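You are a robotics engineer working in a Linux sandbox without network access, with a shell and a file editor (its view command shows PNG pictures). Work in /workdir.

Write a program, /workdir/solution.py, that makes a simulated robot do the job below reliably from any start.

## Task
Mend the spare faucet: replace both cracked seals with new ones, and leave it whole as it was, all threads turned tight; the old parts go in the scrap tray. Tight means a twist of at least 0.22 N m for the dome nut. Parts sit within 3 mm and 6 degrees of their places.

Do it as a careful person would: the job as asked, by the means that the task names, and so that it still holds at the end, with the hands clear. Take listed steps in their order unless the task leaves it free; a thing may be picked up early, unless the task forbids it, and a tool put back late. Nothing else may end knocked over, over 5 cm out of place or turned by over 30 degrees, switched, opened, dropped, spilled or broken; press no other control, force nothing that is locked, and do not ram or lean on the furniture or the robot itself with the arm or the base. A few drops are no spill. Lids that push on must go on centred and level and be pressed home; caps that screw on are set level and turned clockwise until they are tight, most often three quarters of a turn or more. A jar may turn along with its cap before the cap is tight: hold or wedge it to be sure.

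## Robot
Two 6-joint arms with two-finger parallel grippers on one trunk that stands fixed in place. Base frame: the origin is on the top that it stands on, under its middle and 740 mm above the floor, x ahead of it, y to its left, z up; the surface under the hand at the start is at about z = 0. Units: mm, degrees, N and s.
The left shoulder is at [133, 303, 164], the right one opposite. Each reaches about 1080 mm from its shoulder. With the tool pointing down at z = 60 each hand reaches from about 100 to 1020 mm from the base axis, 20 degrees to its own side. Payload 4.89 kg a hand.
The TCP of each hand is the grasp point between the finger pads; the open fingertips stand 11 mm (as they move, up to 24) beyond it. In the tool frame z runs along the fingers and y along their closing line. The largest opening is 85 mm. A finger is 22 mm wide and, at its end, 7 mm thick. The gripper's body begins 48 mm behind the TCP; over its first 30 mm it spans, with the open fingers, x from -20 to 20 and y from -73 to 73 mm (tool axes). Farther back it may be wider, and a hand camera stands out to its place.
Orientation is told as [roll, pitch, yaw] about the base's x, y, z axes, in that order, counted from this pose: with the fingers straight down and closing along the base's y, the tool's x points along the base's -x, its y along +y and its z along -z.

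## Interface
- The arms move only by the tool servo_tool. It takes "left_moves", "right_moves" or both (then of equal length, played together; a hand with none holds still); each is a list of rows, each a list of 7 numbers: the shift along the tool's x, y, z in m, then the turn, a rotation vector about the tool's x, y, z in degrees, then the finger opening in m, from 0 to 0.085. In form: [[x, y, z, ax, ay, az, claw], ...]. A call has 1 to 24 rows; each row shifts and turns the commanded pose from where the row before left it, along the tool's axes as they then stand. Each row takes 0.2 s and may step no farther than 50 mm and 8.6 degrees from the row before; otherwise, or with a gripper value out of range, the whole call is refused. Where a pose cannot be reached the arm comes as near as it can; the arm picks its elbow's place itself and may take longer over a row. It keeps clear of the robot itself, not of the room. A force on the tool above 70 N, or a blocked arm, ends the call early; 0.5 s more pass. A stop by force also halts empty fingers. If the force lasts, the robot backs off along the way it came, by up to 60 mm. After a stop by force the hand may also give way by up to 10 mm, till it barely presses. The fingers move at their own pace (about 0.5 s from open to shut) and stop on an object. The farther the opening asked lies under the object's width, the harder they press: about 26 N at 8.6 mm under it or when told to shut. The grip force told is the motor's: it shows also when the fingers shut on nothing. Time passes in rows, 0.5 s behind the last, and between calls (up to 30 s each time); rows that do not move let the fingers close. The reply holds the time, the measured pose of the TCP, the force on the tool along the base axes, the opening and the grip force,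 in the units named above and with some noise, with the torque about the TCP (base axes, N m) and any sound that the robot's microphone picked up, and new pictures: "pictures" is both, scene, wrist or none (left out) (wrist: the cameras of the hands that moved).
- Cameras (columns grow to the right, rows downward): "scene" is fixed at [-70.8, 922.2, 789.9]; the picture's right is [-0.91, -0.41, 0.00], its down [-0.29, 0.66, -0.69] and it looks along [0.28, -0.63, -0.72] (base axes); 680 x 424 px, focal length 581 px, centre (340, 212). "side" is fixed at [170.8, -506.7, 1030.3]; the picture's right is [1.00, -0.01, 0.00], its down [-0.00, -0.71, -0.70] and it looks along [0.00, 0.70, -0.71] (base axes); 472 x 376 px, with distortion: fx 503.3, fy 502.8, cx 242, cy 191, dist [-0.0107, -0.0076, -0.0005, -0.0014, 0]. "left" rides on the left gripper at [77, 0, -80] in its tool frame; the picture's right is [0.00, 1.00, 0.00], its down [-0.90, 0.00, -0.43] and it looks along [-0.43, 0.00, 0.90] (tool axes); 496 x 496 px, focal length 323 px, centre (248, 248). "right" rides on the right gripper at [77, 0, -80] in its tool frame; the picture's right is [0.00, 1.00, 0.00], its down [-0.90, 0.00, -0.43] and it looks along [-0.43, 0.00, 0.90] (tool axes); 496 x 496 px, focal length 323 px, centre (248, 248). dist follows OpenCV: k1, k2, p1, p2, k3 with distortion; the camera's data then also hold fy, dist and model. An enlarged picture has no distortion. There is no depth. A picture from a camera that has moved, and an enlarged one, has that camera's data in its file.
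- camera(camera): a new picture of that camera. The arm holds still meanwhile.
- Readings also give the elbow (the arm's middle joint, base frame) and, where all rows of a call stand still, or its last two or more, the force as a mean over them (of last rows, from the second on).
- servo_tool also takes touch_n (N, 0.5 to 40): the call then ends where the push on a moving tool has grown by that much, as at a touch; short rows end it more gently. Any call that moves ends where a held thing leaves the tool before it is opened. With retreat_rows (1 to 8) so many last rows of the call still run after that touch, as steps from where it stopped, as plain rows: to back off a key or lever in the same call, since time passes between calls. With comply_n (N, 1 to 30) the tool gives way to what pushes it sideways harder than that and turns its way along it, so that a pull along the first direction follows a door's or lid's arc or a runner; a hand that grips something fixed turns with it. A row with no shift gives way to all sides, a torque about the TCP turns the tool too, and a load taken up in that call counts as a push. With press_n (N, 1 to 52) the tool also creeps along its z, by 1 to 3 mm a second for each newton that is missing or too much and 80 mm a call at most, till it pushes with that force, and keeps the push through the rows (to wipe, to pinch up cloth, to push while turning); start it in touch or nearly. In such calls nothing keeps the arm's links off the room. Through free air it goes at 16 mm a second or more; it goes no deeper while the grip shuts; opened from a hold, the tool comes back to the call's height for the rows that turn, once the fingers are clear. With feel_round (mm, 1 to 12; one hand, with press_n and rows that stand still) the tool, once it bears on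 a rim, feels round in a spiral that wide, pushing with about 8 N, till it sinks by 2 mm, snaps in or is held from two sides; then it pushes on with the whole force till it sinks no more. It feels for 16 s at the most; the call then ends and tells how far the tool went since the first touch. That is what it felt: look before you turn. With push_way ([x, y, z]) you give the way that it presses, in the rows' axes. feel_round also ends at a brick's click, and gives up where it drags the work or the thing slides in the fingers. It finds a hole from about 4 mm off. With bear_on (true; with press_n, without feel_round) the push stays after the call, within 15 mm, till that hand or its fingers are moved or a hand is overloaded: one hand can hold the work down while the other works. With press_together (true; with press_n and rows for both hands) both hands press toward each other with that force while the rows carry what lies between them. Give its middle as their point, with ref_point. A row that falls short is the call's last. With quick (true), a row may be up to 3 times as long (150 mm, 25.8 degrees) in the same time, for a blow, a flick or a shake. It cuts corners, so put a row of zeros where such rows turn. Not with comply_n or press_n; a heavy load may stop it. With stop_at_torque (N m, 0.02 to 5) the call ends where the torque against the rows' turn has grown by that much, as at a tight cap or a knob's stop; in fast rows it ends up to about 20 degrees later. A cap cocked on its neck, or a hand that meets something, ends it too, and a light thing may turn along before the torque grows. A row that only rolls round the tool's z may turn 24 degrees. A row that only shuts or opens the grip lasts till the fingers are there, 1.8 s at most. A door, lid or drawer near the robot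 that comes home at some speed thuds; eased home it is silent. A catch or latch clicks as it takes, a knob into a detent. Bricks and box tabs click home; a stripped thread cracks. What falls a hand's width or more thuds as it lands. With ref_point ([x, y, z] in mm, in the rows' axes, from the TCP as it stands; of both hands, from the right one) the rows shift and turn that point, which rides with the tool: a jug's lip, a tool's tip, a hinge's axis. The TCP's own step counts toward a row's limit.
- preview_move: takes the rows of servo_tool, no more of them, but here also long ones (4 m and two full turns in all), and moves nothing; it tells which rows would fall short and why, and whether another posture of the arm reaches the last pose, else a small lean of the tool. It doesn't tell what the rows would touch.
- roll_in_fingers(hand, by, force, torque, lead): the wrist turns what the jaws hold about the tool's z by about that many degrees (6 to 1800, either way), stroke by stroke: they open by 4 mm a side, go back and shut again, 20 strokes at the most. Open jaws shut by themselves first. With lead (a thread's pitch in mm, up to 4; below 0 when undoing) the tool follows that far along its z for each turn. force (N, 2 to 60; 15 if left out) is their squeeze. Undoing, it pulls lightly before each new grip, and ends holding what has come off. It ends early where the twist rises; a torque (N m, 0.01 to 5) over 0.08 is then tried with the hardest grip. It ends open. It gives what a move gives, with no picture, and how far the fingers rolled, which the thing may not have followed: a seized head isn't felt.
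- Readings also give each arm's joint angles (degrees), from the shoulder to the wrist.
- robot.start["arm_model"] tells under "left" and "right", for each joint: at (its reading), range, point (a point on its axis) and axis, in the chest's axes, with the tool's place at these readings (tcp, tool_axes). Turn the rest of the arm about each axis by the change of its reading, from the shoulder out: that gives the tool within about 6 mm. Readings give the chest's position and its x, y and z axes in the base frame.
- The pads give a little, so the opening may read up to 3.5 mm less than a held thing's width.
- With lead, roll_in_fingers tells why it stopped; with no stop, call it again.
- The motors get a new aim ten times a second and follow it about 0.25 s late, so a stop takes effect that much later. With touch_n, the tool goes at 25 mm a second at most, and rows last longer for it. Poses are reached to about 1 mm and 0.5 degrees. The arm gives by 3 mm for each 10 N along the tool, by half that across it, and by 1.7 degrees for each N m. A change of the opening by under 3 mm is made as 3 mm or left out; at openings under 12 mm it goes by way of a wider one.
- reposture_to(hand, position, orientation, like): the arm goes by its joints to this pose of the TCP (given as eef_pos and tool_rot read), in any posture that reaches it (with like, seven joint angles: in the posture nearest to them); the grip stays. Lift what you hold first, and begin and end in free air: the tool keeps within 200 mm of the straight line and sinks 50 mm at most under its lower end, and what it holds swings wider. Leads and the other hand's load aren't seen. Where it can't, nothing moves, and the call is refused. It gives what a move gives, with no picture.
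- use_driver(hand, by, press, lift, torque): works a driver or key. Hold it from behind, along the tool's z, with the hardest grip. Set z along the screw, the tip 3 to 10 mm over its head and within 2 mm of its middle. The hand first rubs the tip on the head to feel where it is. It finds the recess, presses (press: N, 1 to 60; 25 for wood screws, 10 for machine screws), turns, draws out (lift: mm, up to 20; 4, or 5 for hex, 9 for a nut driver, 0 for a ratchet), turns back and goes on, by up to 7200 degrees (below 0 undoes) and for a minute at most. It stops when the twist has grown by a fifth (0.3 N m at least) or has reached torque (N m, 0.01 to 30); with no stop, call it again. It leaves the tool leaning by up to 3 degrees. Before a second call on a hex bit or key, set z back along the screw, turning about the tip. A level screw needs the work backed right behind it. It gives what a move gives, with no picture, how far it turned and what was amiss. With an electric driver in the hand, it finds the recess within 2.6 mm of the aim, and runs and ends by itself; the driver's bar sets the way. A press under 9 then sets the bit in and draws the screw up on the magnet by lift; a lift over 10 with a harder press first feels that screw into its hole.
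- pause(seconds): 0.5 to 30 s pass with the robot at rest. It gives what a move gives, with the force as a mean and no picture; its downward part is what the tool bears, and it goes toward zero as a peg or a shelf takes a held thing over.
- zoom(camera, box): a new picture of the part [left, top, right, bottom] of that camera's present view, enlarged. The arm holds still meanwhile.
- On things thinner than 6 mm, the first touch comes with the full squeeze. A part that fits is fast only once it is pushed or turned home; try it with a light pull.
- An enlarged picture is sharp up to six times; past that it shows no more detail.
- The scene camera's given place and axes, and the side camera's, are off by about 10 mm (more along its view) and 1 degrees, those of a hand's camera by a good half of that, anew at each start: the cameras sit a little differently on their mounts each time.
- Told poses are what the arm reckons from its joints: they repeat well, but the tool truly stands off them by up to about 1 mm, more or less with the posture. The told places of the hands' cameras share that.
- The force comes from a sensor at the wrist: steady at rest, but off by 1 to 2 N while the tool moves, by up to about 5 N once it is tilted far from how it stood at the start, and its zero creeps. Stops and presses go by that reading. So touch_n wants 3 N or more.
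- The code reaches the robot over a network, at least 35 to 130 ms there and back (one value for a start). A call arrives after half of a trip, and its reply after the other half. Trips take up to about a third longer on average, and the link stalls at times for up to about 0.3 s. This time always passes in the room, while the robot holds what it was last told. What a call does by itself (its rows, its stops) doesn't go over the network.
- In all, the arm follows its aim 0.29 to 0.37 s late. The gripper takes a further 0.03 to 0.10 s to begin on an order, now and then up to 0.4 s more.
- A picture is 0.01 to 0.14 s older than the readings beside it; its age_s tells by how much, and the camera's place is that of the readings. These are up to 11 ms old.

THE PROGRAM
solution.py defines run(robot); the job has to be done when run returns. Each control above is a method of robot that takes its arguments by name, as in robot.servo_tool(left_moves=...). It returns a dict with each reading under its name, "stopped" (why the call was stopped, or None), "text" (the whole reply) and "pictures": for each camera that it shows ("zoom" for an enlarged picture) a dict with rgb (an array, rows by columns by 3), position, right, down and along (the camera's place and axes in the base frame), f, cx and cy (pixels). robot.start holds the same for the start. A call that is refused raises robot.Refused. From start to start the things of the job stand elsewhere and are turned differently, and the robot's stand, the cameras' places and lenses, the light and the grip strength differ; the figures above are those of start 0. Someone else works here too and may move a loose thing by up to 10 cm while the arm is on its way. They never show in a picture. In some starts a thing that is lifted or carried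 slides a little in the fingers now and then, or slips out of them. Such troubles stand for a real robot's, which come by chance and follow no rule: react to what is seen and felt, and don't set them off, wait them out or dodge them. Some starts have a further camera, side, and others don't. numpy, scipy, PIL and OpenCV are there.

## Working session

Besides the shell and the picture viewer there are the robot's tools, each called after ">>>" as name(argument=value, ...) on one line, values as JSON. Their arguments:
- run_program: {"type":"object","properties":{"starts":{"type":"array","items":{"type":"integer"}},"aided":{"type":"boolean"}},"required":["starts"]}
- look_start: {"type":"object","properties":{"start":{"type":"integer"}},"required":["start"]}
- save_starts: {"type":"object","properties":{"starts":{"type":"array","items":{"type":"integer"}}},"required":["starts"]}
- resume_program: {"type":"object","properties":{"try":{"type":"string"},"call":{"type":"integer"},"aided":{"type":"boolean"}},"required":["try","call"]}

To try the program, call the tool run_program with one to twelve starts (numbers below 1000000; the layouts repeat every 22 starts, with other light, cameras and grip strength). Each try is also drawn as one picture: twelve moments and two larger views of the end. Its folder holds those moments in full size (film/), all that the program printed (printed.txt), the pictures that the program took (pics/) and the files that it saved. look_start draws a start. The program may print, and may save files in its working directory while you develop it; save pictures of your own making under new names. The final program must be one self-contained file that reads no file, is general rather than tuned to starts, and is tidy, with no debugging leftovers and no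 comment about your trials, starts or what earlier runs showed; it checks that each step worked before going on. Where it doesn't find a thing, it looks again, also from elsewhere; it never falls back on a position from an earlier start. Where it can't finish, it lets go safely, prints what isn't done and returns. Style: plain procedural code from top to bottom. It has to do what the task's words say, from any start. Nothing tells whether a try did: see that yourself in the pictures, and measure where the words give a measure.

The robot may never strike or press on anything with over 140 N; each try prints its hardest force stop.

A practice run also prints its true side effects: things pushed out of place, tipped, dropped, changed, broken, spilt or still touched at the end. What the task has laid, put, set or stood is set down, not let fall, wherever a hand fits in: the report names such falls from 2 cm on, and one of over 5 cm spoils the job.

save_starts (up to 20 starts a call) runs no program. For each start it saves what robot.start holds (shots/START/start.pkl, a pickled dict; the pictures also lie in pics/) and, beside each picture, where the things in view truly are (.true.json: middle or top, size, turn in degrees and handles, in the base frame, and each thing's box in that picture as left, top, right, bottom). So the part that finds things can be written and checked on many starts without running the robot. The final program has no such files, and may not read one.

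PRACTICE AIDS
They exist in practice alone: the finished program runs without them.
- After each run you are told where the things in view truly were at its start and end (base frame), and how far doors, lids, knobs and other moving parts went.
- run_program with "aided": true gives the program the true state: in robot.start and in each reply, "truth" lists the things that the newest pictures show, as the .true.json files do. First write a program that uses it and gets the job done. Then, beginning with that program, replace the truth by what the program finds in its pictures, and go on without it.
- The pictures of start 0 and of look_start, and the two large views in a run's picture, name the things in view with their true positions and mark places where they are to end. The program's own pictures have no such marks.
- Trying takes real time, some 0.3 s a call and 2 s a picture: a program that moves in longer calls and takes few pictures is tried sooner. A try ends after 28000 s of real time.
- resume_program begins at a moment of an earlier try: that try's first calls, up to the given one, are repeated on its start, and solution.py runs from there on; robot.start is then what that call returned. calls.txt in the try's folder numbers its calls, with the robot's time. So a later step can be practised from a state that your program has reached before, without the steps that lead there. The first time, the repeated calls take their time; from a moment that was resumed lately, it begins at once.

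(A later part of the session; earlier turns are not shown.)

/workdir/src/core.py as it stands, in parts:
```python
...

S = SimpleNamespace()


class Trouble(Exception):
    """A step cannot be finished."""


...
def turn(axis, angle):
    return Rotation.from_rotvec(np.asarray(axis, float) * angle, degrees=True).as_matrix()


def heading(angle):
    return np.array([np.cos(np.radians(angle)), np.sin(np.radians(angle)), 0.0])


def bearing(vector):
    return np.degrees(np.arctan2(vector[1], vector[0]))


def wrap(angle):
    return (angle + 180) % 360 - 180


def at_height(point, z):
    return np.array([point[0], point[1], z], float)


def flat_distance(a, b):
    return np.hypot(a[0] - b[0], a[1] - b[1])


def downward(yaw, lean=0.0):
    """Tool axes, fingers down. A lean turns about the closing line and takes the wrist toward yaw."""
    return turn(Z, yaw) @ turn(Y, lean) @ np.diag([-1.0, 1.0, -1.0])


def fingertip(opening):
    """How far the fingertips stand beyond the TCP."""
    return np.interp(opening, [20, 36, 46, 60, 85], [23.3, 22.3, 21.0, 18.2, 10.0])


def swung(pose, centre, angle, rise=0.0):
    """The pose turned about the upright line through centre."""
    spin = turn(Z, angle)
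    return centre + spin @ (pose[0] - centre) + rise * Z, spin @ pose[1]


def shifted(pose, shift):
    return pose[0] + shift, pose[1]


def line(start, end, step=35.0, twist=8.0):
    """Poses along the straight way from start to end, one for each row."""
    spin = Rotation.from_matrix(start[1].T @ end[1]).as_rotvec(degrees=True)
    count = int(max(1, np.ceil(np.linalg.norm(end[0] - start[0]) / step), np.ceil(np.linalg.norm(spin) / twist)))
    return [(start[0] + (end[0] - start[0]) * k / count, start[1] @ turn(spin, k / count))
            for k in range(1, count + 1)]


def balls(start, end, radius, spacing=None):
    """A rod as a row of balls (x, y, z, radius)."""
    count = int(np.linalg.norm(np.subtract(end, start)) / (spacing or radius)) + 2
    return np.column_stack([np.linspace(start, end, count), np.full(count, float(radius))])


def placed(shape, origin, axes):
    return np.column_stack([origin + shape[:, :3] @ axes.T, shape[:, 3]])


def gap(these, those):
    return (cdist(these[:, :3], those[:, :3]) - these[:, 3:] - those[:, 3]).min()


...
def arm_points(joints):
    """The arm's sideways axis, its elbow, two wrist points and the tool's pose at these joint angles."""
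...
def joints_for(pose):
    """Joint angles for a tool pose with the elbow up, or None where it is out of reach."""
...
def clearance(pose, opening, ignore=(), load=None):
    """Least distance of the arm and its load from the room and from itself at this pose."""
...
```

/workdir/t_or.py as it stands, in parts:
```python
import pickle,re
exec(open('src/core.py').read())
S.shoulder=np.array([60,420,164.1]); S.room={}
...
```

```bash
cd /workdir; python3 - <<'EOF'
s=open('src/core.py').read()
s=s.replace('''S = SimpleNamespace()
''','''MARGIN = 8.0

# The faucet, in heights above the table. The spout's frame is at the foot of its hub, x along the tube.
CAP_REACH, CAP_HEIGHT = 102.0, 87.0
LOWER_SEAT, HUB_FOOT, UPPER_SEAT, NUT_FOOT, STUD_TOP = 44.0, 50.0, 92.0, 102.0, 115.5
RING_RADIUS, RING_BORE, RING_HEIGHT = 18.0, 13.5, 10.0
NUT_RADIUS, NUT_HEIGHT, THREAD_PITCH = 20.0, 27.0, 1.5
HUB_RADIUS, HUB_HEIGHT, TUBE_RADIUS = 23.0, 42.0, 10.5
TUBE = np.array([[15, 0, 19], [55, 0, 33], [100, 0, 53], [135, 0, 67], [150, 0, 62], [154, 0, 42]], float)
TUBE_GRIP = np.array([50.0, 0.0, 41.0])
SPOUT_SAG, SPOUT_REST = 2.0, 13.0
TRAY_HALF, TRAY_FLOOR, TRAY_RIM = np.array([62.0, 47.0]), 4.0, 22.0
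TIGHT, TIGHTEN_TO = 0.3, 0.45

S = SimpleNamespace()
''')
s=s.replace('''    """A step cannot be finished."""
''','''    """A step went wrong."""
''')
open('src/core.py','w').write(s)
EOF
cat > src/motion.py <<'EOF'


def spout_shape():
    tube = [balls(a, b, TUBE_RADIUS + 1) for a, b in zip(TUBE, TUBE[1:])]
    return np.vstack([balls(18 * Z, 24 * Z, HUB_RADIUS + 3)] + tube)


def note_spout(foot, axes):
    S.room['spout'] = placed(spout_shape(), foot, axes)


def note_faucet(post, along):
    side = np.cross(Z, along)
    board = [balls(post + s * side - 145 * along + 10 * Z, post + s * side + 145 * along + 10 * Z, 16)
             for s in (-32, 0, 32)]
    handles = [balls(post + s * along + 35 * Z, post + s * along + 64 * Z, 30) for s in (-CAP_REACH, CAP_REACH)]
    S.room['faucet'] = np.vstack(board + handles)
    S.room['post'] = balls(post + 30 * Z, post + 108 * Z, 22, 12)


def note_mast():
    S.room['mast'] = np.vstack([balls([0, 0, 20], [0, 0, 50], 50), balls([-90, 0, 75], [60, 0, 75], 32),
                                balls([-10, 0, 80], [-110, 20, 850], 32), [[-90, 20, 850, 75]]])


# ---------------------------------------------------------------- moving

def act(name, **arguments):
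    S.now = getattr(S.robot, name)(**arguments)


def tool_pose(hand='left'):
    spin = Rotation.from_euler('xyz', S.now[hand + '_tool_rot'], degrees=True).as_matrix()
    return np.array(S.now[hand + '_eef_pos']), spin @ downward(0)


def force():
    return np.array(S.now['left_ft_force'])


def steps(start, poses):
    """Shift and turn from each pose to the next, in the tool's axes."""
    return [[*(a[1].T @ (b[0] - a[0]) / 1000), *Rotation.from_matrix(a[1].T @ b[1]).as_rotvec(degrees=True)]
            for a, b in zip([start] + poses, poses)]


def play(moves, **options):
    """Play the rows at the present opening. True if a touch or a twist ended them early."""
    rows = [[*map(float, move), S.opening / 1000] for move in moves]
    for first in range(0, len(rows), 24):
        act('servo_tool', left_moves=rows[first:first + 24], **options)
        trace(options)  # DEV
        if 'out of reach' in S.now['text'] or 'blocked' in (S.now['stopped'] or ''):
            raise Trouble('the arm could not get there')
        if S.now['stopped']:
            return True
    return False


def fingers(opening):
    S.opening = opening
    play([[0] * 6])


def rest():
    """Stand still for a moment and give the mean force."""
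    play([[0] * 6] * 2)
    return force()


def follow(poses, **options):
    """Go through the poses. True if the tool touched something on the way."""
    while play(steps(tool_pose(), poses), **options):
        if 'left the tool' not in S.now['stopped']:
            return True
        check_load()
        nearest = int(np.argmin([np.linalg.norm(pose[0] - tool_pose()[0]) for pose in poses]))
        poses = line(tool_pose(), poses[nearest]) + poses[nearest + 1:]
    return False


def move(pose, step=35.0):
    if follow(line(tool_pose(), pose, step)):
        raise Trouble('the hand met something')


def feel(pose, push=4.0, step=4.0):
    """Go slowly toward the pose. True if the tool touched something first."""
    return follow(line(tool_pose(), pose, step), touch_n=push)


def rise(height, step=35.0):
    move(shifted(tool_pose(), height * Z), step)


def roll(angle, pitch=0.0, **options):
    """Turn about the tool's own axis, clockwise from above, and follow a thread of that pitch."""
    count = int(np.ceil(abs(angle) / 18))
    return play([[0, 0, pitch * angle / 360 / count / 1000, 0, 0, angle / count]] * count, **options)


def check_load():
    """Make sure that what was picked up is still between the fingers."""
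    if S.load is not None and not holds(*S.load.widths):
        name, S.load = S.load.name, None
        raise Trouble(f'the {name} slipped out of the fingers')


def holds(least, most):
    return least < S.now['left_gripper_width'] < most and S.now['left_gripper_force'] > 1.5


def joint_way(start, end):
    """Poses from start to end with all joints turning evenly, close enough together for one row each."""
    first, last = joints_for(start), joints_for(end)
    if first is None or last is None:
        return None
    count = int(np.abs(last - first).max() / 8) + 1
    while True:
        way = [arm_points(first + (last - first) * k / count)[-1] for k in range(1, count)] + [end]
        sizes = np.array(steps(start, way))
        if np.linalg.norm(sizes[:, :3], axis=1).max() < 0.04 and np.linalg.norm(sizes[:, 3:], axis=1).max() < 8.2:
            return way
        count += 1 + count // 6


def travel(goal):
    """Take the lowest way to the goal that keeps clear of the room and of the arm itself."""
    start, load = tool_pose(), S.load and S.load.shape
    needed = min(2 * MARGIN, clearance(start, S.opening, load=load), clearance(goal, S.opening, load=load)) - 2
    best, widest = None, 0.0
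    for height in (0, 120, 170, 220, 280, 340, 420):
        for slant in (False, True):
            ends = [shifted(pose, (-pose[1][:, 2] if slant else Z) * max(0, height - pose[0][2]))
                    for pose in (start, goal)]
            way = joint_way(*ends)
            if way is None:
                continue
            way = line(start, ends[0]) + way + line(ends[1], goal)
            room = min(clearance(pose, S.opening, load=load) for pose in way)
            if widest < needed and room > widest:
                best, widest = way, room
        if best is not None and widest >= needed:
            break
    if best is None:
        raise Trouble('there is no clear way for the arm')
    if follow(best):
        raise Trouble('the hand met something on its way')
    check_load()


def roomiest(options, room, enough=3 * MARGIN):
    """The first of the options that has enough room, else the one with most."""
    best, widest = None, MARGIN / 2
    for option in options:
        free = room(option)
        if free >= enough:
            return option
        if free > widest:
            best, widest = option, free
    if best is None:
        raise Trouble('there is no room for the hand')
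    return best


def yaws_from_here(spacing=15):
    """All yaws of the tool, the nearest to its present one first."""
    now = bearing(-tool_pose()[1][:, 0])
    return sorted(range(-180, 180, spacing), key=lambda yaw: abs(wrap(yaw - now)))


def clear_sweep(room):
    """Least and greatest yaw of the longest sweep of the tool that has room all along."""
    yaws = np.arange(-180, 180, 5)
    free = np.tile([room(yaw) > MARGIN for yaw in yaws], 2)
    best, length = (0, 0), 0
    for index, clear in enumerate(free):
        length = length + 1 if clear else 0
        if length - 1 > (best[1] - best[0]) / 5:
            best = (5 * (index - length + 1) - 180, 5 * index - 180)
    return best


def park_right_arm():
    start = tool_pose('right')
    base = np.array(S.now['chest position']) + S.robot.start['arm_model']['right']['point'][0]
    high = at_height(start[0], max(start[0][2], 430)), start[1]
    way = line(start, high, 45) + line(high, (at_height(base + [330, 60, 0], high[0][2]), start[1]), 45)
    act('servo_tool', right_moves=[[*map(float, step), 0.085] for step in steps(start, way)][:24])


def unfold_left_arm():
    """Where the arm starts bent over backward, fold it up above its base and swing it round behind."""
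    joints, usual = np.delete(S.now['left_joint angles'], 2), joints_for(tool_pose())
    if usual is not None and abs(usual[0] - joints[0]) < 10:
        return
    folded, front = np.array([joints[0], -40, 80, 40, 90, joints[5]]), np.array([0, -40, 80, 40, 90, 0])
    stations = [*np.linspace(joints, folded, 3)[1:], *np.linspace(folded, front, 5)[1:], [0, -25, 85, 60, 90, 0]]
    for station in stations:
        point, axes = arm_points(station)[-1]
        angles = Rotation.from_matrix(axes @ downward(0)).as_euler('xyz', degrees=True)
        act('reposture_to', hand='left', position=point.tolist(), orientation=angles.tolist(),
            like=np.insert(np.array(station, float), 2, 0).tolist())
        log('reposture', S.now['left_joint angles'], S.now['stopped'])  # DEV
EOF
cat > src/task.py <<'EOF'


# ---------------------------------------------------------------- the nut

STACK = ('post', 'spout')


def axis_grip(height, yaw, lean=0.0):
    """The pose in which the pads, 9 mm from their ends, meet the post's axis at this height."""
    axes = downward(yaw, lean)
    return at_height(S.post, height) - (fingertip(40) - 9) * axes[:, 2], axes


def come_round(pose):
    """Bring the open fingers down round the post."""
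    travel(shifted(pose, (STUD_TOP + 55 - pose[0][2]) * Z))
    move(shifted(pose, (STUD_TOP + 45 - pose[0][2]) * Z))
    if feel(pose, 8, 5):
        rise(30)
        raise Trouble('the fingers did not pass the nut')


def centre_on_post(least, most):
    """Grip what sits on the post, give way to it along the closing line, and learn from that where the post is."""
    free = rest()
    fingers(25)
    across = tool_pose()[1][:, 1]
    for _ in range(4):
        push = (rest() - free) @ across
        if abs(push) < 1.2:
            break
        play([[0, np.clip(push / 7, -3, 3) / 1000, 0, 0, 0, 0]])
    if not holds(least, most):
        raise Trouble('the fingers found no hold on the faucet')
    S.post = S.post + (tool_pose()[0] - S.post) @ across * at_height(across, 0)
    log('post', S.post)  # DEV


def leaned_sweep():
    """The least lean of the tool, and its range of yaws, that lets it turn the nut past the spout."""
    best = None
    for lean in (0, 12, -12, 20, -20, 26, -26, 32, -32, 38, -38):
        low, high = clear_sweep(lambda yaw: min(clearance(shifted(axis_grip(NUT_FOOT + 8, yaw, lean), up * Z), 54,
                                                          ('post',)) for up in (0, 50)))
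        if best is None or high - low > best[2] - best[1]:
            best = lean, low, high
        if high - low >= 60:
            break
    if best[2] - best[1] < 20:
        raise Trouble('there is no room to turn the nut')
    return best


def twist_on_post():
    """The twist about the post's axis that the tool bears."""
    push = rest()
    return S.now['left_torque'][2] + np.cross(tool_pose()[0] - S.post, push)[2] / 1000


def swing(angle, rise_by=0.0, step=4.0, **options):
    """Turn the tool about the post's axis, anticlockwise from above."""
    start, count = tool_pose(), int(np.ceil(abs(angle) / step))
    return follow([swung(start, S.post, angle * k / count, rise_by * k / count) for k in range(1, count + 1)],
                  **options)


def let_go_of_post():
    fingers(54)
    rise(STUD_TOP + 55 - tool_pose()[0][2])


def loosen_nut():
    lean, low, high = leaned_sweep()
    span = min(high - low, 60)
    low = (low + high - span) / 2
    log('loosen', lean, low, high)  # DEV
    fingers(62)
    come_round(axis_grip(NUT_FOOT + 8, low, lean))
    for _ in range(int(np.ceil(120 / span)) + 1):
        idle = twist_on_post()
        centre_on_post(37, 43)
        swing(span, THREAD_PITCH * span / 360)
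        twist = abs(twist_on_post() - idle)
        log('twist', twist)  # DEV
        fingers(54)
        if twist < 0.15:
            return let_go_of_post()
        swing(-span, step=8)
    raise Trouble('the nut does not come loose')


def upright_sweep():
    low, high = clear_sweep(lambda yaw: clearance(axis_grip(NUT_FOOT + 10, yaw), 54, ('post',)))
    spare = max(0, high - low - 216) / 2
    if high - low < 40:
        raise Trouble('there is no room to turn the nut')
    return low + spare, high - spare


def nut_load():
    return SimpleNamespace(name='nut', widths=(37, 43), shape=np.array([[0, 0, 10, NUT_RADIUS + 2]]))


def unscrew_nut():
    low, high = upright_sweep()
    height = NUT_FOOT + 10.5
    fingers(54)
    come_round(axis_grip(height, low + min(90, high - low)))
    centre_on_post(37, 43)
    for _ in range(int(2000 / (high - low))):
        fingers(54)
        roll(wrap(bearing(-tool_pose()[1][:, 0]) - (low + high) / 2) + (high - low) / 2)
        move(axis_grip(height, low))
        centre_on_post(37, 43)
        roll(low - high, THREAD_PITCH)
        height += THREAD_PITCH * (high - low) / 360
        if not feel(shifted(tool_pose(), 4 * Z), 5, 1):
            S.load = nut_load()
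            rise(45, 8)
            return check_load()
    raise Trouble('the nut does not come off')


def lay_down(pose):
    """Set the load down where it touches, close to the pose, and lift the open hand off it."""
    travel(shifted(pose, 50 * Z))
    move(shifted(pose, 10 * Z), 20)
    touched = feel(shifted(pose, -8 * Z), 3, 2)
    check_load()
    if not touched or tool_pose()[0][2] > pose[0][2] + 8:
        rise(40)
        raise Trouble(f'the {S.load.name} did not come to rest')
    width, S.load = S.now['left_gripper_width'], None
    for opening in (width + 5, 44, 54):
        if opening > width:
            fingers(opening)
    rise(50)


def table_grip(point, height, opening, ignore=(), leans=(0,), reach=0.0):
    """A pose with room for the hand, in which the point 'reach' beyond the TCP is at this height over the place."""
    def room(pose):
        return min(clearance(shifted(pose, up * Z), opening, ignore) for up in (0, 50, 80))
    for lean in leans:
        axes = [downward(yaw, sign * lean) for yaw in yaws_from_here() for sign in ((1, -1) if lean else (1,))]
        poses = [(at_height(point, height) - reach * frame[:, 2], frame) for frame in axes]
        if lean == leans[-1] or max(map(room, poses)) > MARGIN:
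            return roomiest(poses, room, 4 * MARGIN)


def park_nut():
    spot = free_spot([0], 45)[0]
    lay_down(table_grip(spot, 23.5, 54))
    S.nut = spot
    S.room['nut'] = np.array([[*at_height(spot, 12), NUT_RADIUS + 3]])


def fetch_nut():
    fingers(60)
    S.nut = find_nut(S.nut)
    S.room.pop('nut', None)
    pose = table_grip(S.nut, 23.5, 60)
    travel(shifted(pose, 60 * Z))
    move(shifted(pose, 30 * Z))
    if feel(pose, 5, 5):
        rise(50)
        raise Trouble('the fingers did not pass the nut')
    fingers(25)
    S.load = nut_load()
    rise(50, 15)
    check_load()


def screw_nut_on():
    low, high = upright_sweep()
    pose = axis_grip(NUT_FOOT + 10.5, high)
    travel(shifted(pose, 40 * Z))
    move(shifted(pose, 20 * Z))
    move(shifted(pose, 18 * Z))
    feel(pose, 4, 1.5)
    log('nut met the stud at', tool_pose()[0] - pose[0])  # DEV
    for _ in range(int(2000 / (high - low))):
        seated = roll(high - low, press_n=4, stop_at_torque=0.15)
        log('stroke', tool_pose()[0] - pose[0], S.now['left_torque'], S.now['stopped'])  # DEV
        S.load = None
        if seated:
            break
        fingers(54)
        roll(low - high)
        fingers(25)
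    else:
        raise Trouble('the nut does not run down its thread')
    yaw = (low + high) / 2 + wrap(bearing(-tool_pose()[1][:, 0]) - (low + high) / 2)
    if yaw > high - 50:
        fingers(54)
        roll(yaw - high + 50)
        fingers(25)
    roll(-50, THREAD_PITCH)
    let_go_of_post()


def tighten_nut():
    lean, low, high = leaned_sweep()
    span = min(high - low, 90)
    high = (low + high + span) / 2
    fingers(54)
    come_round(axis_grip(NUT_FOOT + 8, high, lean))
    for _ in range(int(400 / span) + 1):
        idle = twist_on_post()
        centre_on_post(37, 43)
        turned, twist = 0, 0.0
        while turned + 4 <= span and twist < TIGHTEN_TO:
            angle = 4 if twist > 0.15 else min(10, span - turned)
            swing(-angle, -THREAD_PITCH * angle / 360)
            turned += angle
            twist = twist_on_post() - idle
            log('turned', turned, 'twist', twist, S.now['left_torque'], force())  # DEV
        fingers(54)
        if twist >= TIGHTEN_TO:
            return let_go_of_post()
        swing(turned, step=8)
    raise Trouble('the nut does not get tight')


# ---------------------------------------------------------------- the spout

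def spout_axes(yaw, dip=0.0):
    return turn(Z, yaw) @ turn(Y, dip)


def tube_grip(foot, yaw, dip=0.0):
    axes = spout_axes(yaw, dip)
    return foot + axes @ TUBE_GRIP, axes @ downward(0)


def spout_load():
    return SimpleNamespace(name='spout', widths=(17, 25), shape=placed(spout_shape(), -downward(0) @ TUBE_GRIP,
                                                                       downward(0)))


def set_spout(yaw):
    S.spout_yaw = yaw
    note_spout(at_height(S.post, HUB_FOOT), spout_axes(yaw))


def working_yaw():
    """The yaw of the spout, nearest to its own, at which the arm can work upright over the post and lift it."""
    def room(yaw):
        set_spout(yaw)
        over = np.sort([clearance(axis_grip(UPPER_SEAT + 9, heading_), 54, STACK) for heading_ in range(0, 360, 30)])
        tube = S.room.pop('spout')
        lifts = [clearance(tube_grip(at_height(S.post, HUB_FOOT + up), yaw), 40, ('post', 'faucet'),
                           spout_load().shape) for up in (0, 45, 90)]
        return min(over[6], *lifts)
    now = S.spout_yaw
    try:
        return roomiest([now + side * offset for offset in range(0, 100, 6) for side in (1, -1)], room, 20)
    finally:
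        set_spout(now)


def swivel_spout(goal):
    """Turn the loose spout by the top of its hub."""
    now = S.spout_yaw
    angle = wrap(goal - now)

    def room(option):
        least = []
        for part, up in ((0, 0), (0, 80), (0.5, 0), (1, 0), (1, 80)):
            set_spout(now + part * angle)
            pose = axis_grip(UPPER_SEAT - 3, now + part * angle + option[1], option[0])
            least.append(clearance(shifted(pose, up * Z), 56, STACK))
        set_spout(now)
        return min(least)
    lean, offset = roomiest([(lean, side + offset) for lean in (0, 12, -12, 20, -20, 26, -26, 32, -32, 38, -38)
                             for offset in (0, 12, -12, 24, -24, 36, -36) for side in (0, 180)], room, 12)
    log('swivel', now, goal, lean, offset, room((lean, offset)))  # DEV
    fingers(56)
    come_round(axis_grip(UPPER_SEAT - 3, now + offset, lean))
    fingers(38)
    if not holds(39, 47) or swing(angle, stop_at_torque=0.4):
        let_go_of_post()
        set_spout(measure_spout())
        raise Trouble('the spout does not swivel')
    set_spout(goal)
    fingers(56)
    rise(STUD_TOP + 55 - tool_pose()[0][2])
    set_spout(measure_spout())


def grip_tube(pose):
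    fingers(44)
    travel(shifted(pose, 70 * Z))
    move(shifted(pose, 35 * Z))
    if feel(pose, 5, 5):
        rise(50)
        raise Trouble('the fingers did not pass the spout')
    fingers(0)
    del S.room['spout']
    S.load = spout_load()
    check_load()


def lift_spout():
    foot = at_height(S.post, HUB_FOOT)
    grip_tube(tube_grip(foot, S.spout_yaw, SPOUT_SAG))
    move(tube_grip(foot + 1.5 * Z, S.spout_yaw), 1)
    if feel(tube_grip(at_height(foot, STUD_TOP + 5), S.spout_yaw), 15, 4):
        raise Trouble('the spout sticks on the post')
    rise(25)
    check_load()


def resting_foot(spot):
    return at_height(spot, HUB_RADIUS * np.sin(np.radians(SPOUT_REST)))


def park_spout():
    spot, yaw = free_spot([0, 50, 100, 150], 45)
    lay_down(tube_grip(resting_foot(spot), yaw, SPOUT_REST))
    S.parked = spot, yaw
    note_spout(resting_foot(spot), spout_axes(yaw, SPOUT_REST))


def fetch_spout():
    fingers(44)
    S.parked = spot, yaw = find_spout(*S.parked)
    note_spout(resting_foot(spot), spout_axes(yaw, SPOUT_REST))
    grip_tube(tube_grip(resting_foot(spot), yaw, SPOUT_REST))
    rise(50, 10)
    check_load()


def centre_on_stud():
    """Touch the stud from four sides with what hangs round it, and end midway."""
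    point, axes = tool_pose()
    for way in (axes[:, 1], axes[:, 0]):
        ends = []
        for side in (1, -1):
            feel((point + side * 7 * way, axes), 3, 1)
            ends.append((tool_pose()[0] - point) @ way)
        log('probe', ends)  # DEV
        point = point + np.mean(ends) * way
        move((point, axes), 2)


def seat_spout():
    over = tube_grip(at_height(S.post, STUD_TOP + 6), S.spout_yaw)
    travel(shifted(over, 25 * Z))
    move(over, 15)
    move(over)
    if feel(shifted(over, -19 * Z), 3, 1.5):
        rise(30)
        raise Trouble('the hub missed the post')
    centre_on_stud()
    feel((at_height(tool_pose()[0], HUB_FOOT + TUBE_GRIP[2] - 4), over[1]), 5, 3)
    log('spout seated at', tool_pose()[0][2] - TUBE_GRIP[2])  # DEV
    if tool_pose()[0][2] > HUB_FOOT + TUBE_GRIP[2] + 3:
        raise Trouble('the spout does not go home')
    S.load = None
    set_spout(S.spout_yaw)
    fingers(44)
    rise(75)


# ---------------------------------------------------------------- the seals

def ring_load(name):
    return SimpleNamespace(name=name, widths=(10, 39), shape=np.array([[s * 10, 0, 20, 13] for s in (-1, 1)]))


def ring_axes(seat):
    """Upright tool axes with room to take the fingers down the post to this seat."""
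    def room(axes):
        return min(clearance((at_height(S.post, height), axes), 46, ('post', 'faucet'))
                   for height in (seat + 21, seat + 50, STUD_TOP + 50))
    return roomiest([downward(yaw) for yaw in yaws_from_here()], room, 14)


def feel_stack(axes, push=4.0):
    """The height at which the fingertips, straddling the post, come down on what lies round it."""
    fingers(28)
    top = at_height(S.post, STUD_TOP + 30), axes
    if flat_distance(tool_pose()[0], S.post) > 5:
        travel(shifted(top, 20 * Z))
        move(top)
    feel((at_height(S.post, LOWER_SEAT + 18), axes), push, 4)
    height = tool_pose()[0][2] - fingertip(28)
    log('stack', height)  # DEV
    return height


def pull_old_seal(seat):
    axes = ring_axes(seat)
    top = feel_stack(axes)
    rise(3)
    fingers(46)
    feel((at_height(S.post, max(top - RING_HEIGHT, seat - 1) + 0.6 + fingertip(36)), axes), 4, 3)
    fingers(0)
    if not holds(32, 39):
        fingers(46)
        rise(STUD_TOP + 45 - tool_pose()[0][2])
        raise Trouble('the fingers found no seal on the post')
    S.load = ring_load('old seal')
    move((at_height(S.post, STUD_TOP + 55), axes), 15)
    check_load()


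def scrap_ring():
    """Set the ring down in the tray, where there is most room for the hand."""
    centre, yaw = find_tray()
    note_tray(centre, yaw)
    spots = [centre + turn(Z, yaw) @ [x, y, 0] for x in (-24, 24) for y in (-10, 10)]
    spots = [spot for spot in spots if all(flat_distance(spot, centre + turn(Z, yaw) @ used) > 40
                                           for used in S.scrapped)]
    spot = max(spots, key=lambda spot: flat_distance(spot, S.shoulder))
    reach = fingertip(18) - 1
    pose = table_grip(spot, TRAY_FLOOR + RING_HEIGHT / 2, 44, ('tray',), (0, 12, 22, 32, 42), reach)
    lean = np.arccos(-pose[1][2, 2])
    log('tray lean', np.degrees(lean))  # DEV
    lay_down(shifted(pose, 20 * np.sin(lean) * Z))
    S.scrapped.append(turn(Z, -yaw) @ (spot - centre))


def note_tray(centre, yaw):
    corners = [centre + turn(Z, yaw) @ [x * TRAY_HALF[0], y * TRAY_HALF[1], 14]
               for x, y in ((1, 1), (1, -1), (-1, -1), (-1, 1), (1, 1))]
    S.room['tray'] = np.vstack([balls(a, b, 8) for a, b in zip(corners, corners[1:])])


def pick_ring(point, name):
    """Take a ring from the table by its outside. True if the tool is upright."""
    fingers(48)
    for _ in range(4):
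        pose = table_grip(point, 5, 48, (), (0, 15, 25, 35, 45), fingertip(30) - 5)
        lean = np.arccos(min(1, -pose[1][2, 2]))
        pose = shifted(pose, 11 * np.sin(lean) * Z)
        travel(shifted(pose, 75 * Z))
        seen = look_at_ring(point)
        near, point = flat_distance(seen, point) < 12, seen
        if near:
            break
    else:
        raise Trouble('the seal does not lie still')
    pose = shifted(pose, at_height(point - pose[0] - (fingertip(30) - 5) * pose[1][:, 2], 0))
    log('pick', point, 'lean', np.degrees(lean))  # DEV
    move(shifted(pose, 18 * Z), 25)
    if feel(shifted(pose, -6 * Z), 3, 2) and tool_pose()[0][2] > pose[0][2] + 4:
        rise(50)
        raise Trouble('the fingers did not pass the seal')
    log('table at', tool_pose()[0][2] - pose[0][2])  # DEV
    rise(2.8)
    fingers(22.5)
    S.load = ring_load(name)
    check_load()
    rise(50, 20)
    check_load()
    return lean < 0.05, tool_pose()[0] - 50 * Z - point


def fetch_new_seal():
    upright, offset = pick_ring(find_new_seal(), 'new seal')
    if not upright:
        spot = free_spot([0], 45)[0]
        lay_down((spot + offset, tool_pose()[1]))
        pick_ring(spot, 'new seal')


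def slip_seal_on(seat):
    axes = ring_axes(seat)
    over = at_height(S.post, STUD_TOP + fingertip(22) + 5), axes
    travel(shifted(over, 20 * Z))
    move(over, 15)
    move(over)
    for opening, depth in ((22.5, 14), (26.5, 17), (30, 20)):
        S.opening = opening
        feel(shifted(over, -depth * Z), 20, 2.5)
        log('wedge', S.now['left_gripper_width'], force())  # DEV
        if S.now['left_gripper_width'] > 32:
            break
    fingers(33.5)
    move(shifted(over, -max(depth, 17) * Z), 2)
    if holds(34.2, 39):
        centre_on_stud()
        feel((at_height(tool_pose()[0], seat + fingertip(36) - 2), axes), 6, 4)
    log('let go at', tool_pose()[0][2] - fingertip(36) - seat)  # DEV
    S.load = None
    fingers(46)
    rise(16)
    for _ in range(4):
        if feel_stack(axes, 8) < seat + RING_HEIGHT + 2:
            break
        rise(4)
    else:
        raise Trouble('the seal does not go home')
    move((at_height(S.post, STUD_TOP + 45), axes))


# ---------------------------------------------------------------- the job

def run(robot):
    S.robot, S.now, S.load, S.room, S.scrapped, S.opening = robot, robot.start, None, {}, [], 85.0
    S.shoulder = np.add(robot.start['chest position'], robot.start['arm_model']['left']['point'][0])
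    note_mast()
    park_right_arm()
    unfold_left_arm()
    survey()
    home, aside = S.spout_yaw, working_yaw()
    log('home', home, 'aside', aside)  # DEV
    for step in (loosen_nut, lambda: swivel_spout(aside), unscrew_nut, park_nut,
                 lambda: pull_old_seal(UPPER_SEAT), scrap_ring, lift_spout, park_spout,
                 lambda: pull_old_seal(LOWER_SEAT), scrap_ring, fetch_new_seal, lambda: slip_seal_on(LOWER_SEAT),
                 fetch_spout, seat_spout, fetch_new_seal, lambda: slip_seal_on(UPPER_SEAT),
                 fetch_nut, screw_nut_on, lambda: swivel_spout(home), tighten_nut):
        log('==', step.__name__, S.now['time_s'])  # DEV
        step()
    rise(60)
    log('end', measure_spout())  # DEV
EOF
cat > src/truth.py <<'EOF'


# ---- DEV: truth instead of sight
import pickle
np.set_printoptions(precision=1, suppress=True, linewidth=200)
TRACE = open('trace.txt', 'w')
def log(*a):
    t = ' '.join('%.2f' % v if isinstance(v, (float, np.floating)) else str(np.round(v, 2).tolist()) if isinstance(v, (np.ndarray, list)) else str(v) for v in a)
    TRACE.write('# ' + t + '\n'); TRACE.flush()
def trace(options):
    n = S.now
    TRACE.write(f"{n['time_s']} p{n['left_eef_pos']} r{n['left_tool_rot']} F{n['left_ft_force']} T{n['left_torque']} w{n['left_gripper_width']}/{n['left_gripper_force']} q{n['left_joint angles'][0]} {options or ''} {(n['stopped'] or '')[:70]}"
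                + ''.join(' | ' + l[:150] for l in n['text'].split('\n') if not l.startswith(('time_s', 'left_', 'right_', 'chest', 'left joints', 'stopped', 'right joints'))) + '\n'); TRACE.flush()
KNOWN = {}
def truth_now():
    T = S.robot.camera(camera='left')['truth']
    return T
def named(T, name):
    return [t for t in T if t['name'] == name]
def survey():
    T = S.robot.start['truth']
    S.post = at_height(named(T, 'dome nut')[0]['centre'], 0)
    note_faucet(S.post, Y)
    set_spout(-114.0)
    lf = min(named(T, 'leaflet'), key=lambda t: flat_distance(t['centre'], S.post))
    A = turn(Z, lf['yaw']); c = at_height(lf['centre'], 0)
    S.room['leaflet'] = np.vstack([balls(c + A @ [x, -90, 5], c + A @ [x, 70, 255], 16) for x in np.linspace(-200, 200, 20)])
    t = named(T, 'fix scrap')[0]; S.tray = at_height(t['top'], 0), t['yaw']
    note_tray(*S.tray)
    S.seals = [at_height(t['centre'], 0) for t in named(T, 'seal')]
def find_tray(): return S.tray
def find_new_seal(): return S.seals.pop()
def look_at_ring(point):
    return min((at_height(t['centre'], 0) for t in named(truth_now(), 'seal')), key=lambda c: flat_distance(c, point))
def measure_spout():
    t = named(truth_now(), 'swivel spout')
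    log('spout', t and (t[0]['centre'], t[0]['yaw'], t[0]['tilt']))
    return t[0]['yaw'] if t else S.spout_yaw
def find_nut(p): return p
def find_spout(spot, yaw): return spot, yaw
def free_spot(reaches, radius):
    for r in (150, 200, 250, 300):
        for a in range(-90, 120, 15):
            spot = S.post + r * heading(a)
            for yaw in ([S.spout_yaw + d for d in (0, 30, -30, 60, -60, 90)] if len(reaches) > 1 else [0]):
                body = np.array([[*at_height(spot + k * heading(yaw), 10), radius] for k in reaches])
                others = list(S.room.values()) + [np.array([[*at_height(s, 5), 20]]) for s in S.seals]
                if min(gap(body, o) for o in others) > 20 and body[:, 0].max() < 560 and max(clearance((at_height(body[min(1, len(body) - 1)], 23), downward(y)), 54) for y in ([yaw] if len(reaches) > 1 else range(0, 360, 45))) > 20:
                    log('spot', spot, yaw)
                    return spot, yaw
    raise Trouble('no spot')
EOF
cat src/core.py src/motion.py src/truth.py src/task.py > solution.py; python3 -c "import solution"
```

```text
(no output)
```

>>> run_program(starts=[0], aided=true)

```text
start 0: the program crashed; ended at 25 s after 14 calls; force stops 0; side effects: none; picture: runs/031_start0/film.png
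truly, at the start (base frame, mm): seal middle [78.0, 102.0, 5.0], turned 112.0 degrees; swivel spout middle [226.0, 455.0, 89.0], turned -114.0 degrees; seal middle [356.0, 307.0, 5.0], turned 36.0 degrees; dome nut middle [255.0, 520.0, 115.0], turned -90.0 degrees; cracked seal middle [255.0, 520.0, 97.0], turned -90.0 degrees; fix scrap top [138.0, 256.0, 4.0], turned -43.0 degrees; spares block middle [250.0, 45.0, 10.0], turned -90.0 degrees; leaflet middle [577.0, 265.0, 133.0], turned -99.0 degrees; vent cap middle [315.0, -175.0, 8.0], turned -90.0 degrees; seedling pot middle [240.0, -215.0, 24.0], turned -90.0 degrees; seedling pot middle [313.0, -255.0, 24.0], turned -90.0 degrees
truly, at the end (base frame, mm): seal middle [78.0, 102.0, 5.0], turned 112.0 degrees; swivel spout middle [227.0, 454.0, 89.0], turned -112.0 degrees; seal middle [356.0, 307.0, 5.0], turned 36.0 degrees; dome nut middle [255.0, 520.0, 116.0], turned -31.0 degrees; cracked seal middle [254.0, 520.0, 97.0], turned -88.0 degrees; fix scrap top [138.0, 256.0, 4.0], turned -43.0 degrees; scrap tray middle [138.0, 256.0, 11.0], turned -43.0 degrees; leaflet middle [577.0, 265.0, 133.0], turned -99.0 degrees; seedling pot middle [313.0, -335.0, 24.0], turned -90.0 degrees; seedling pot middle [313.0, -255.0, 24.0], turned -90.0 degrees; pot deck middle [435.0, -325.0, 13.0], turned -90.0 degrees; seedling pot middle [240.0, -375.0, 24.0], turned -90.0 degrees; seedling pot middle [240.0, -295.0, 24.0], turned -90.0 degrees; leaflet middle [630.0, -500.0, 133.0], turned -90.0 degrees
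Traceback (most recent call last):
  File "solution.py", line 955, in run
    step()
    ~~~~^^
  File "solution.py", line 949, in <lambda>
    for step in (loosen_nut, lambda: swivel_spout(aside), unscrew_nut, park_nut,
                                     ~~~~~~~~~~~~^^^^^^^
  File "solution.py", line 714, in swivel_spout
    lean, offset = roomiest([(lean, side + offset) for lean in (0, 12, -12, 20, -20, 26, -26, 32, -32, 38, -38)
                   ~~~~~~~~^^^^^^^^^^^^^^^^^^^^^^^^^^^^^^^^^^^^^^^^^^^^^^^^^^^^^^^^^^^^^^^^^^^^^^^^^^^^^^^^^^^^
  File "solution.py", line 346, in roomiest
    raise Trouble('there is no room for the hand')
<run_path>.Trouble: there is no room for the hand
```

```bash
cd /workdir && ls && wc -l src/* && cat src/core.py
```

```text
exp.py
lib0.py
mont.py
pics
runs
shots
solution.py
src
start0
t_kin.py
t_or.py
tr.py
trace.txt
  184 src/core.py
   28 src/exp1.py
  204 src/motion.py
  518 src/task.py
   51 src/truth.py
  985 total
"""Replace both seals of the spare faucet with the left arm. Lengths in mm, angles in degrees."""
from types import SimpleNamespace

import cv2
import numpy as np
from scipy.optimize import least_squares, minimize
from scipy.spatial.distance import cdist
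from scipy.spatial.transform import Rotation

X, Y, Z = np.eye(3)

# The arm: link lengths, sideways offset of the wrist, and the hand camera in the tool frame.
UPPER_ARM, FOREARM, WRIST_LINK, WRIST_OFFSET, TOOL_LENGTH = 425.0, 393.0, 100.0, 134.0, 242.0
JOINT_LOW = np.array([-165, -88, 8, -60, 15, -168])
JOINT_HIGH = np.array([165, 105, 156.5, 265, 165, 168])
CAMERA_PLACE = np.array([77.0, 0.0, -80.0])
CAMERA_AXES = np.array([[0, 1, 0], [-0.9026, 0, -0.4305], [-0.4305, 0, 0.9026]]).T

MARGIN = 8.0

# The faucet, in heights above the table. The spout's frame is at the foot of its hub, x along the tube.
CAP_REACH, CAP_HEIGHT = 102.0, 87.0
LOWER_SEAT, HUB_FOOT, UPPER_SEAT, NUT_FOOT, STUD_TOP = 44.0, 50.0, 92.0, 102.0, 115.5
RING_RADIUS, RING_BORE, RING_HEIGHT = 18.0, 13.5, 10.0
NUT_RADIUS, NUT_HEIGHT, THREAD_PITCH = 20.0, 27.0, 1.5
HUB_RADIUS, HUB_HEIGHT, TUBE_RADIUS = 23.0, 42.0, 10.5
TUBE = np.array([[15, 0, 19], [55, 0, 33], [100, 0, 53], [135, 0, 67], [150, 0, 62], [154, 0, 42]], float)
TUBE_GRIP = np.array([50.0, 0.0, 41.0])
SPOUT_SAG, SPOUT_REST = 2.0, 13.0
TRAY_HALF, TRAY_FLOOR, TRAY_RIM = np.array([62.0, 47.0]), 4.0, 22.0
TIGHT, TIGHTEN_TO = 0.3, 0.45

S = SimpleNamespace()


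class Trouble(Exception):
    """A step went wrong."""


# ---------------------------------------------------------------- geometry

def turn(axis, angle):
    return Rotation.from_rotvec(np.asarray(axis, float) * angle, degrees=True).as_matrix()


def heading(angle):
    return np.array([np.cos(np.radians(angle)), np.sin(np.radians(angle)), 0.0])


def bearing(vector):
    return np.degrees(np.arctan2(vector[1], vector[0]))


def wrap(angle):
    return (angle + 180) % 360 - 180


def at_height(point, z):
    return np.array([point[0], point[1], z], float)


def flat_distance(a, b):
    return np.hypot(a[0] - b[0], a[1] - b[1])


def downward(yaw, lean=0.0):
    """Tool axes, fingers down. A lean turns about the closing line and takes the wrist toward yaw."""
    return turn(Z, yaw) @ turn(Y, lean) @ np.diag([-1.0, 1.0, -1.0])


def fingertip(opening):
    """How far the fingertips stand beyond the TCP."""
    return np.interp(opening, [20, 36, 46, 60, 85], [23.3, 22.3, 21.0, 18.2, 10.0])


def swung(pose, centre, angle, rise=0.0):
    """The pose turned about the upright line through centre."""
    spin = turn(Z, angle)
    return centre + spin @ (pose[0] - centre) + rise * Z, spin @ pose[1]


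def shifted(pose, shift):
    return pose[0] + shift, pose[1]


def line(start, end, step=35.0, twist=8.0):
    """Poses along the straight way from start to end, one for each row."""
    spin = Rotation.from_matrix(start[1].T @ end[1]).as_rotvec(degrees=True)
    count = int(max(1, np.ceil(np.linalg.norm(end[0] - start[0]) / step), np.ceil(np.linalg.norm(spin) / twist)))
    return [(start[0] + (end[0] - start[0]) * k / count, start[1] @ turn(spin, k / count))
            for k in range(1, count + 1)]


def balls(start, end, radius, spacing=None):
    """A rod as a row of balls (x, y, z, radius)."""
    count = int(np.linalg.norm(np.subtract(end, start)) / (spacing or radius)) + 2
    return np.column_stack([np.linspace(start, end, count), np.full(count, float(radius))])


def placed(shape, origin, axes):
    return np.column_stack([origin + shape[:, :3] @ axes.T, shape[:, 3]])


def gap(these, those):
    return (cdist(these[:, :3], those[:, :3]) - these[:, 3:] - those[:, 3]).min()


# ---------------------------------------------------------------- model of the left arm

def arm_points(joints):
    """The arm's sideways axis, its elbow, two wrist points and the tool's pose at these joint angles."""
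    ahead, side = heading(-joints[0]), heading(-joints[0] - 90)
    upper, fore, link = np.radians([joints[1], joints[1] + joints[2], joints[1] + joints[2] - joints[3] + 90])
    elbow = S.shoulder + UPPER_ARM * (np.sin(upper) * ahead + np.cos(upper) * Z)
    first = elbow + FOREARM * (np.sin(fore) * ahead + np.cos(fore) * Z)
    axis = np.sin(link) * ahead + np.cos(link) * Z
    wrist = first + WRIST_OFFSET * side + WRIST_LINK * axis
    along = turn(axis, joints[4] - 90) @ np.cross(axis, side)
    across = turn(along, -joints[5]) @ -axis
    axes = np.column_stack([across, np.cross(along, across), along])
    return side, elbow, first, wrist, (wrist + TOOL_LENGTH * along, axes)


def joints_for(pose):
    """Joint angles for a tool pose with the elbow up, or None where it is out of reach."""
    along = pose[1][:, 2]
    wrist = pose[0] - TOOL_LENGTH * along - S.shoulder
    radius = np.hypot(wrist[0], wrist[1])
    if radius < WRIST_OFFSET + 25:
        return None
    swing = bearing(wrist) + np.degrees(np.arcsin(WRIST_OFFSET / radius))
    ahead, side = heading(swing), heading(swing - 90)
    axis = np.cross(side, along)
    axis /= np.linalg.norm(axis)
    first = wrist - WRIST_LINK * axis
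    out, up = first @ ahead, first[2]
    cosine = (out ** 2 + up ** 2 - UPPER_ARM ** 2 - FOREARM ** 2) / (2 * UPPER_ARM * FOREARM)
    if abs(cosine) > 1:
        return None
    bend = np.arccos(cosine)
    upper = np.arctan2(out, up) - np.arctan2(FOREARM * np.sin(bend), UPPER_ARM + FOREARM * cosine)
    link = np.arctan2(axis @ ahead, axis[2])
    across = pose[1][:, 0]
    roll = np.arctan2(np.cross(axis, across) @ along, -axis @ across)
    joints = np.degrees([-np.radians(swing), upper, bend, upper + bend - link + np.pi / 2,
                         np.arccos(along @ side), roll])
    return joints if np.all(joints > JOINT_LOW) and np.all(joints < JOINT_HIGH) else None


def hand_shape(opening):
    """The hand as balls in the tool frame: the fingers, and the rest with the camera."""
    half, tip = opening / 2, fingertip(opening)
    finger = [(-6, half + 4, tip - 5, 5), (6, half + 4, tip - 5, 5), (0, half + 6, tip - 20, 10),
              (0, half + 12, tip - 42, 15)]
    knuckle = [(0, half / 2 + 28, -45, 20), (0, half / 2 + 30, -68, 20)]
    body = [(0, 0, -85, 38), (0, 0, -120, 42), (0, 0, -160, 42), (82, 0, -92, 30), (48, 0, -125, 22)]
    mirror = np.array([1, -1, 1, 1])
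    return np.vstack([finger, finger * mirror]), np.vstack([knuckle, knuckle * mirror, body])


def arm_shape(joints):
    """The arm as balls: column, shoulder and upper arm; and forearm and wrist."""
    side, elbow, first, wrist, _ = arm_points(joints)
    near = np.vstack([balls(at_height(S.shoulder, 20), S.shoulder + 10 * Z, 66),
                      balls(S.shoulder + 60 * side, S.shoulder + 160 * side, 64, 35),
                      balls(S.shoulder + 138 * side, elbow + 138 * side, 56, 45)])
    far = np.vstack([balls(elbow, first, 48, 60), balls(first, first + WRIST_OFFSET * side, 48, 70), [[*wrist, 50]]])
    return near, far, np.array([[*(S.shoulder + reach * side), 82] for reach in (95, 138)])


def clearance(pose, opening, ignore=(), load=None):
    """Least distance of the arm and its load from the room and from itself at this pose."""
    joints = joints_for(pose)
    if joints is None:
        return -100.0
    near, far, shoulder = arm_shape(joints)
    fingers, hand = (placed(shape, *pose) for shape in hand_shape(opening))
    moving = np.vstack([fingers, hand] + ([] if load is None else [placed(load, *pose)]))
    least = min(gap(moving, near) - 24, (hand[:, 2] - hand[:, 3]).min())
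    for name, shape in S.room.items():
        least = min(least, gap(np.vstack([near, far, shoulder, hand]), shape))
        if name not in ignore:
            least = min(least, gap(moving, shape))
    return least
```

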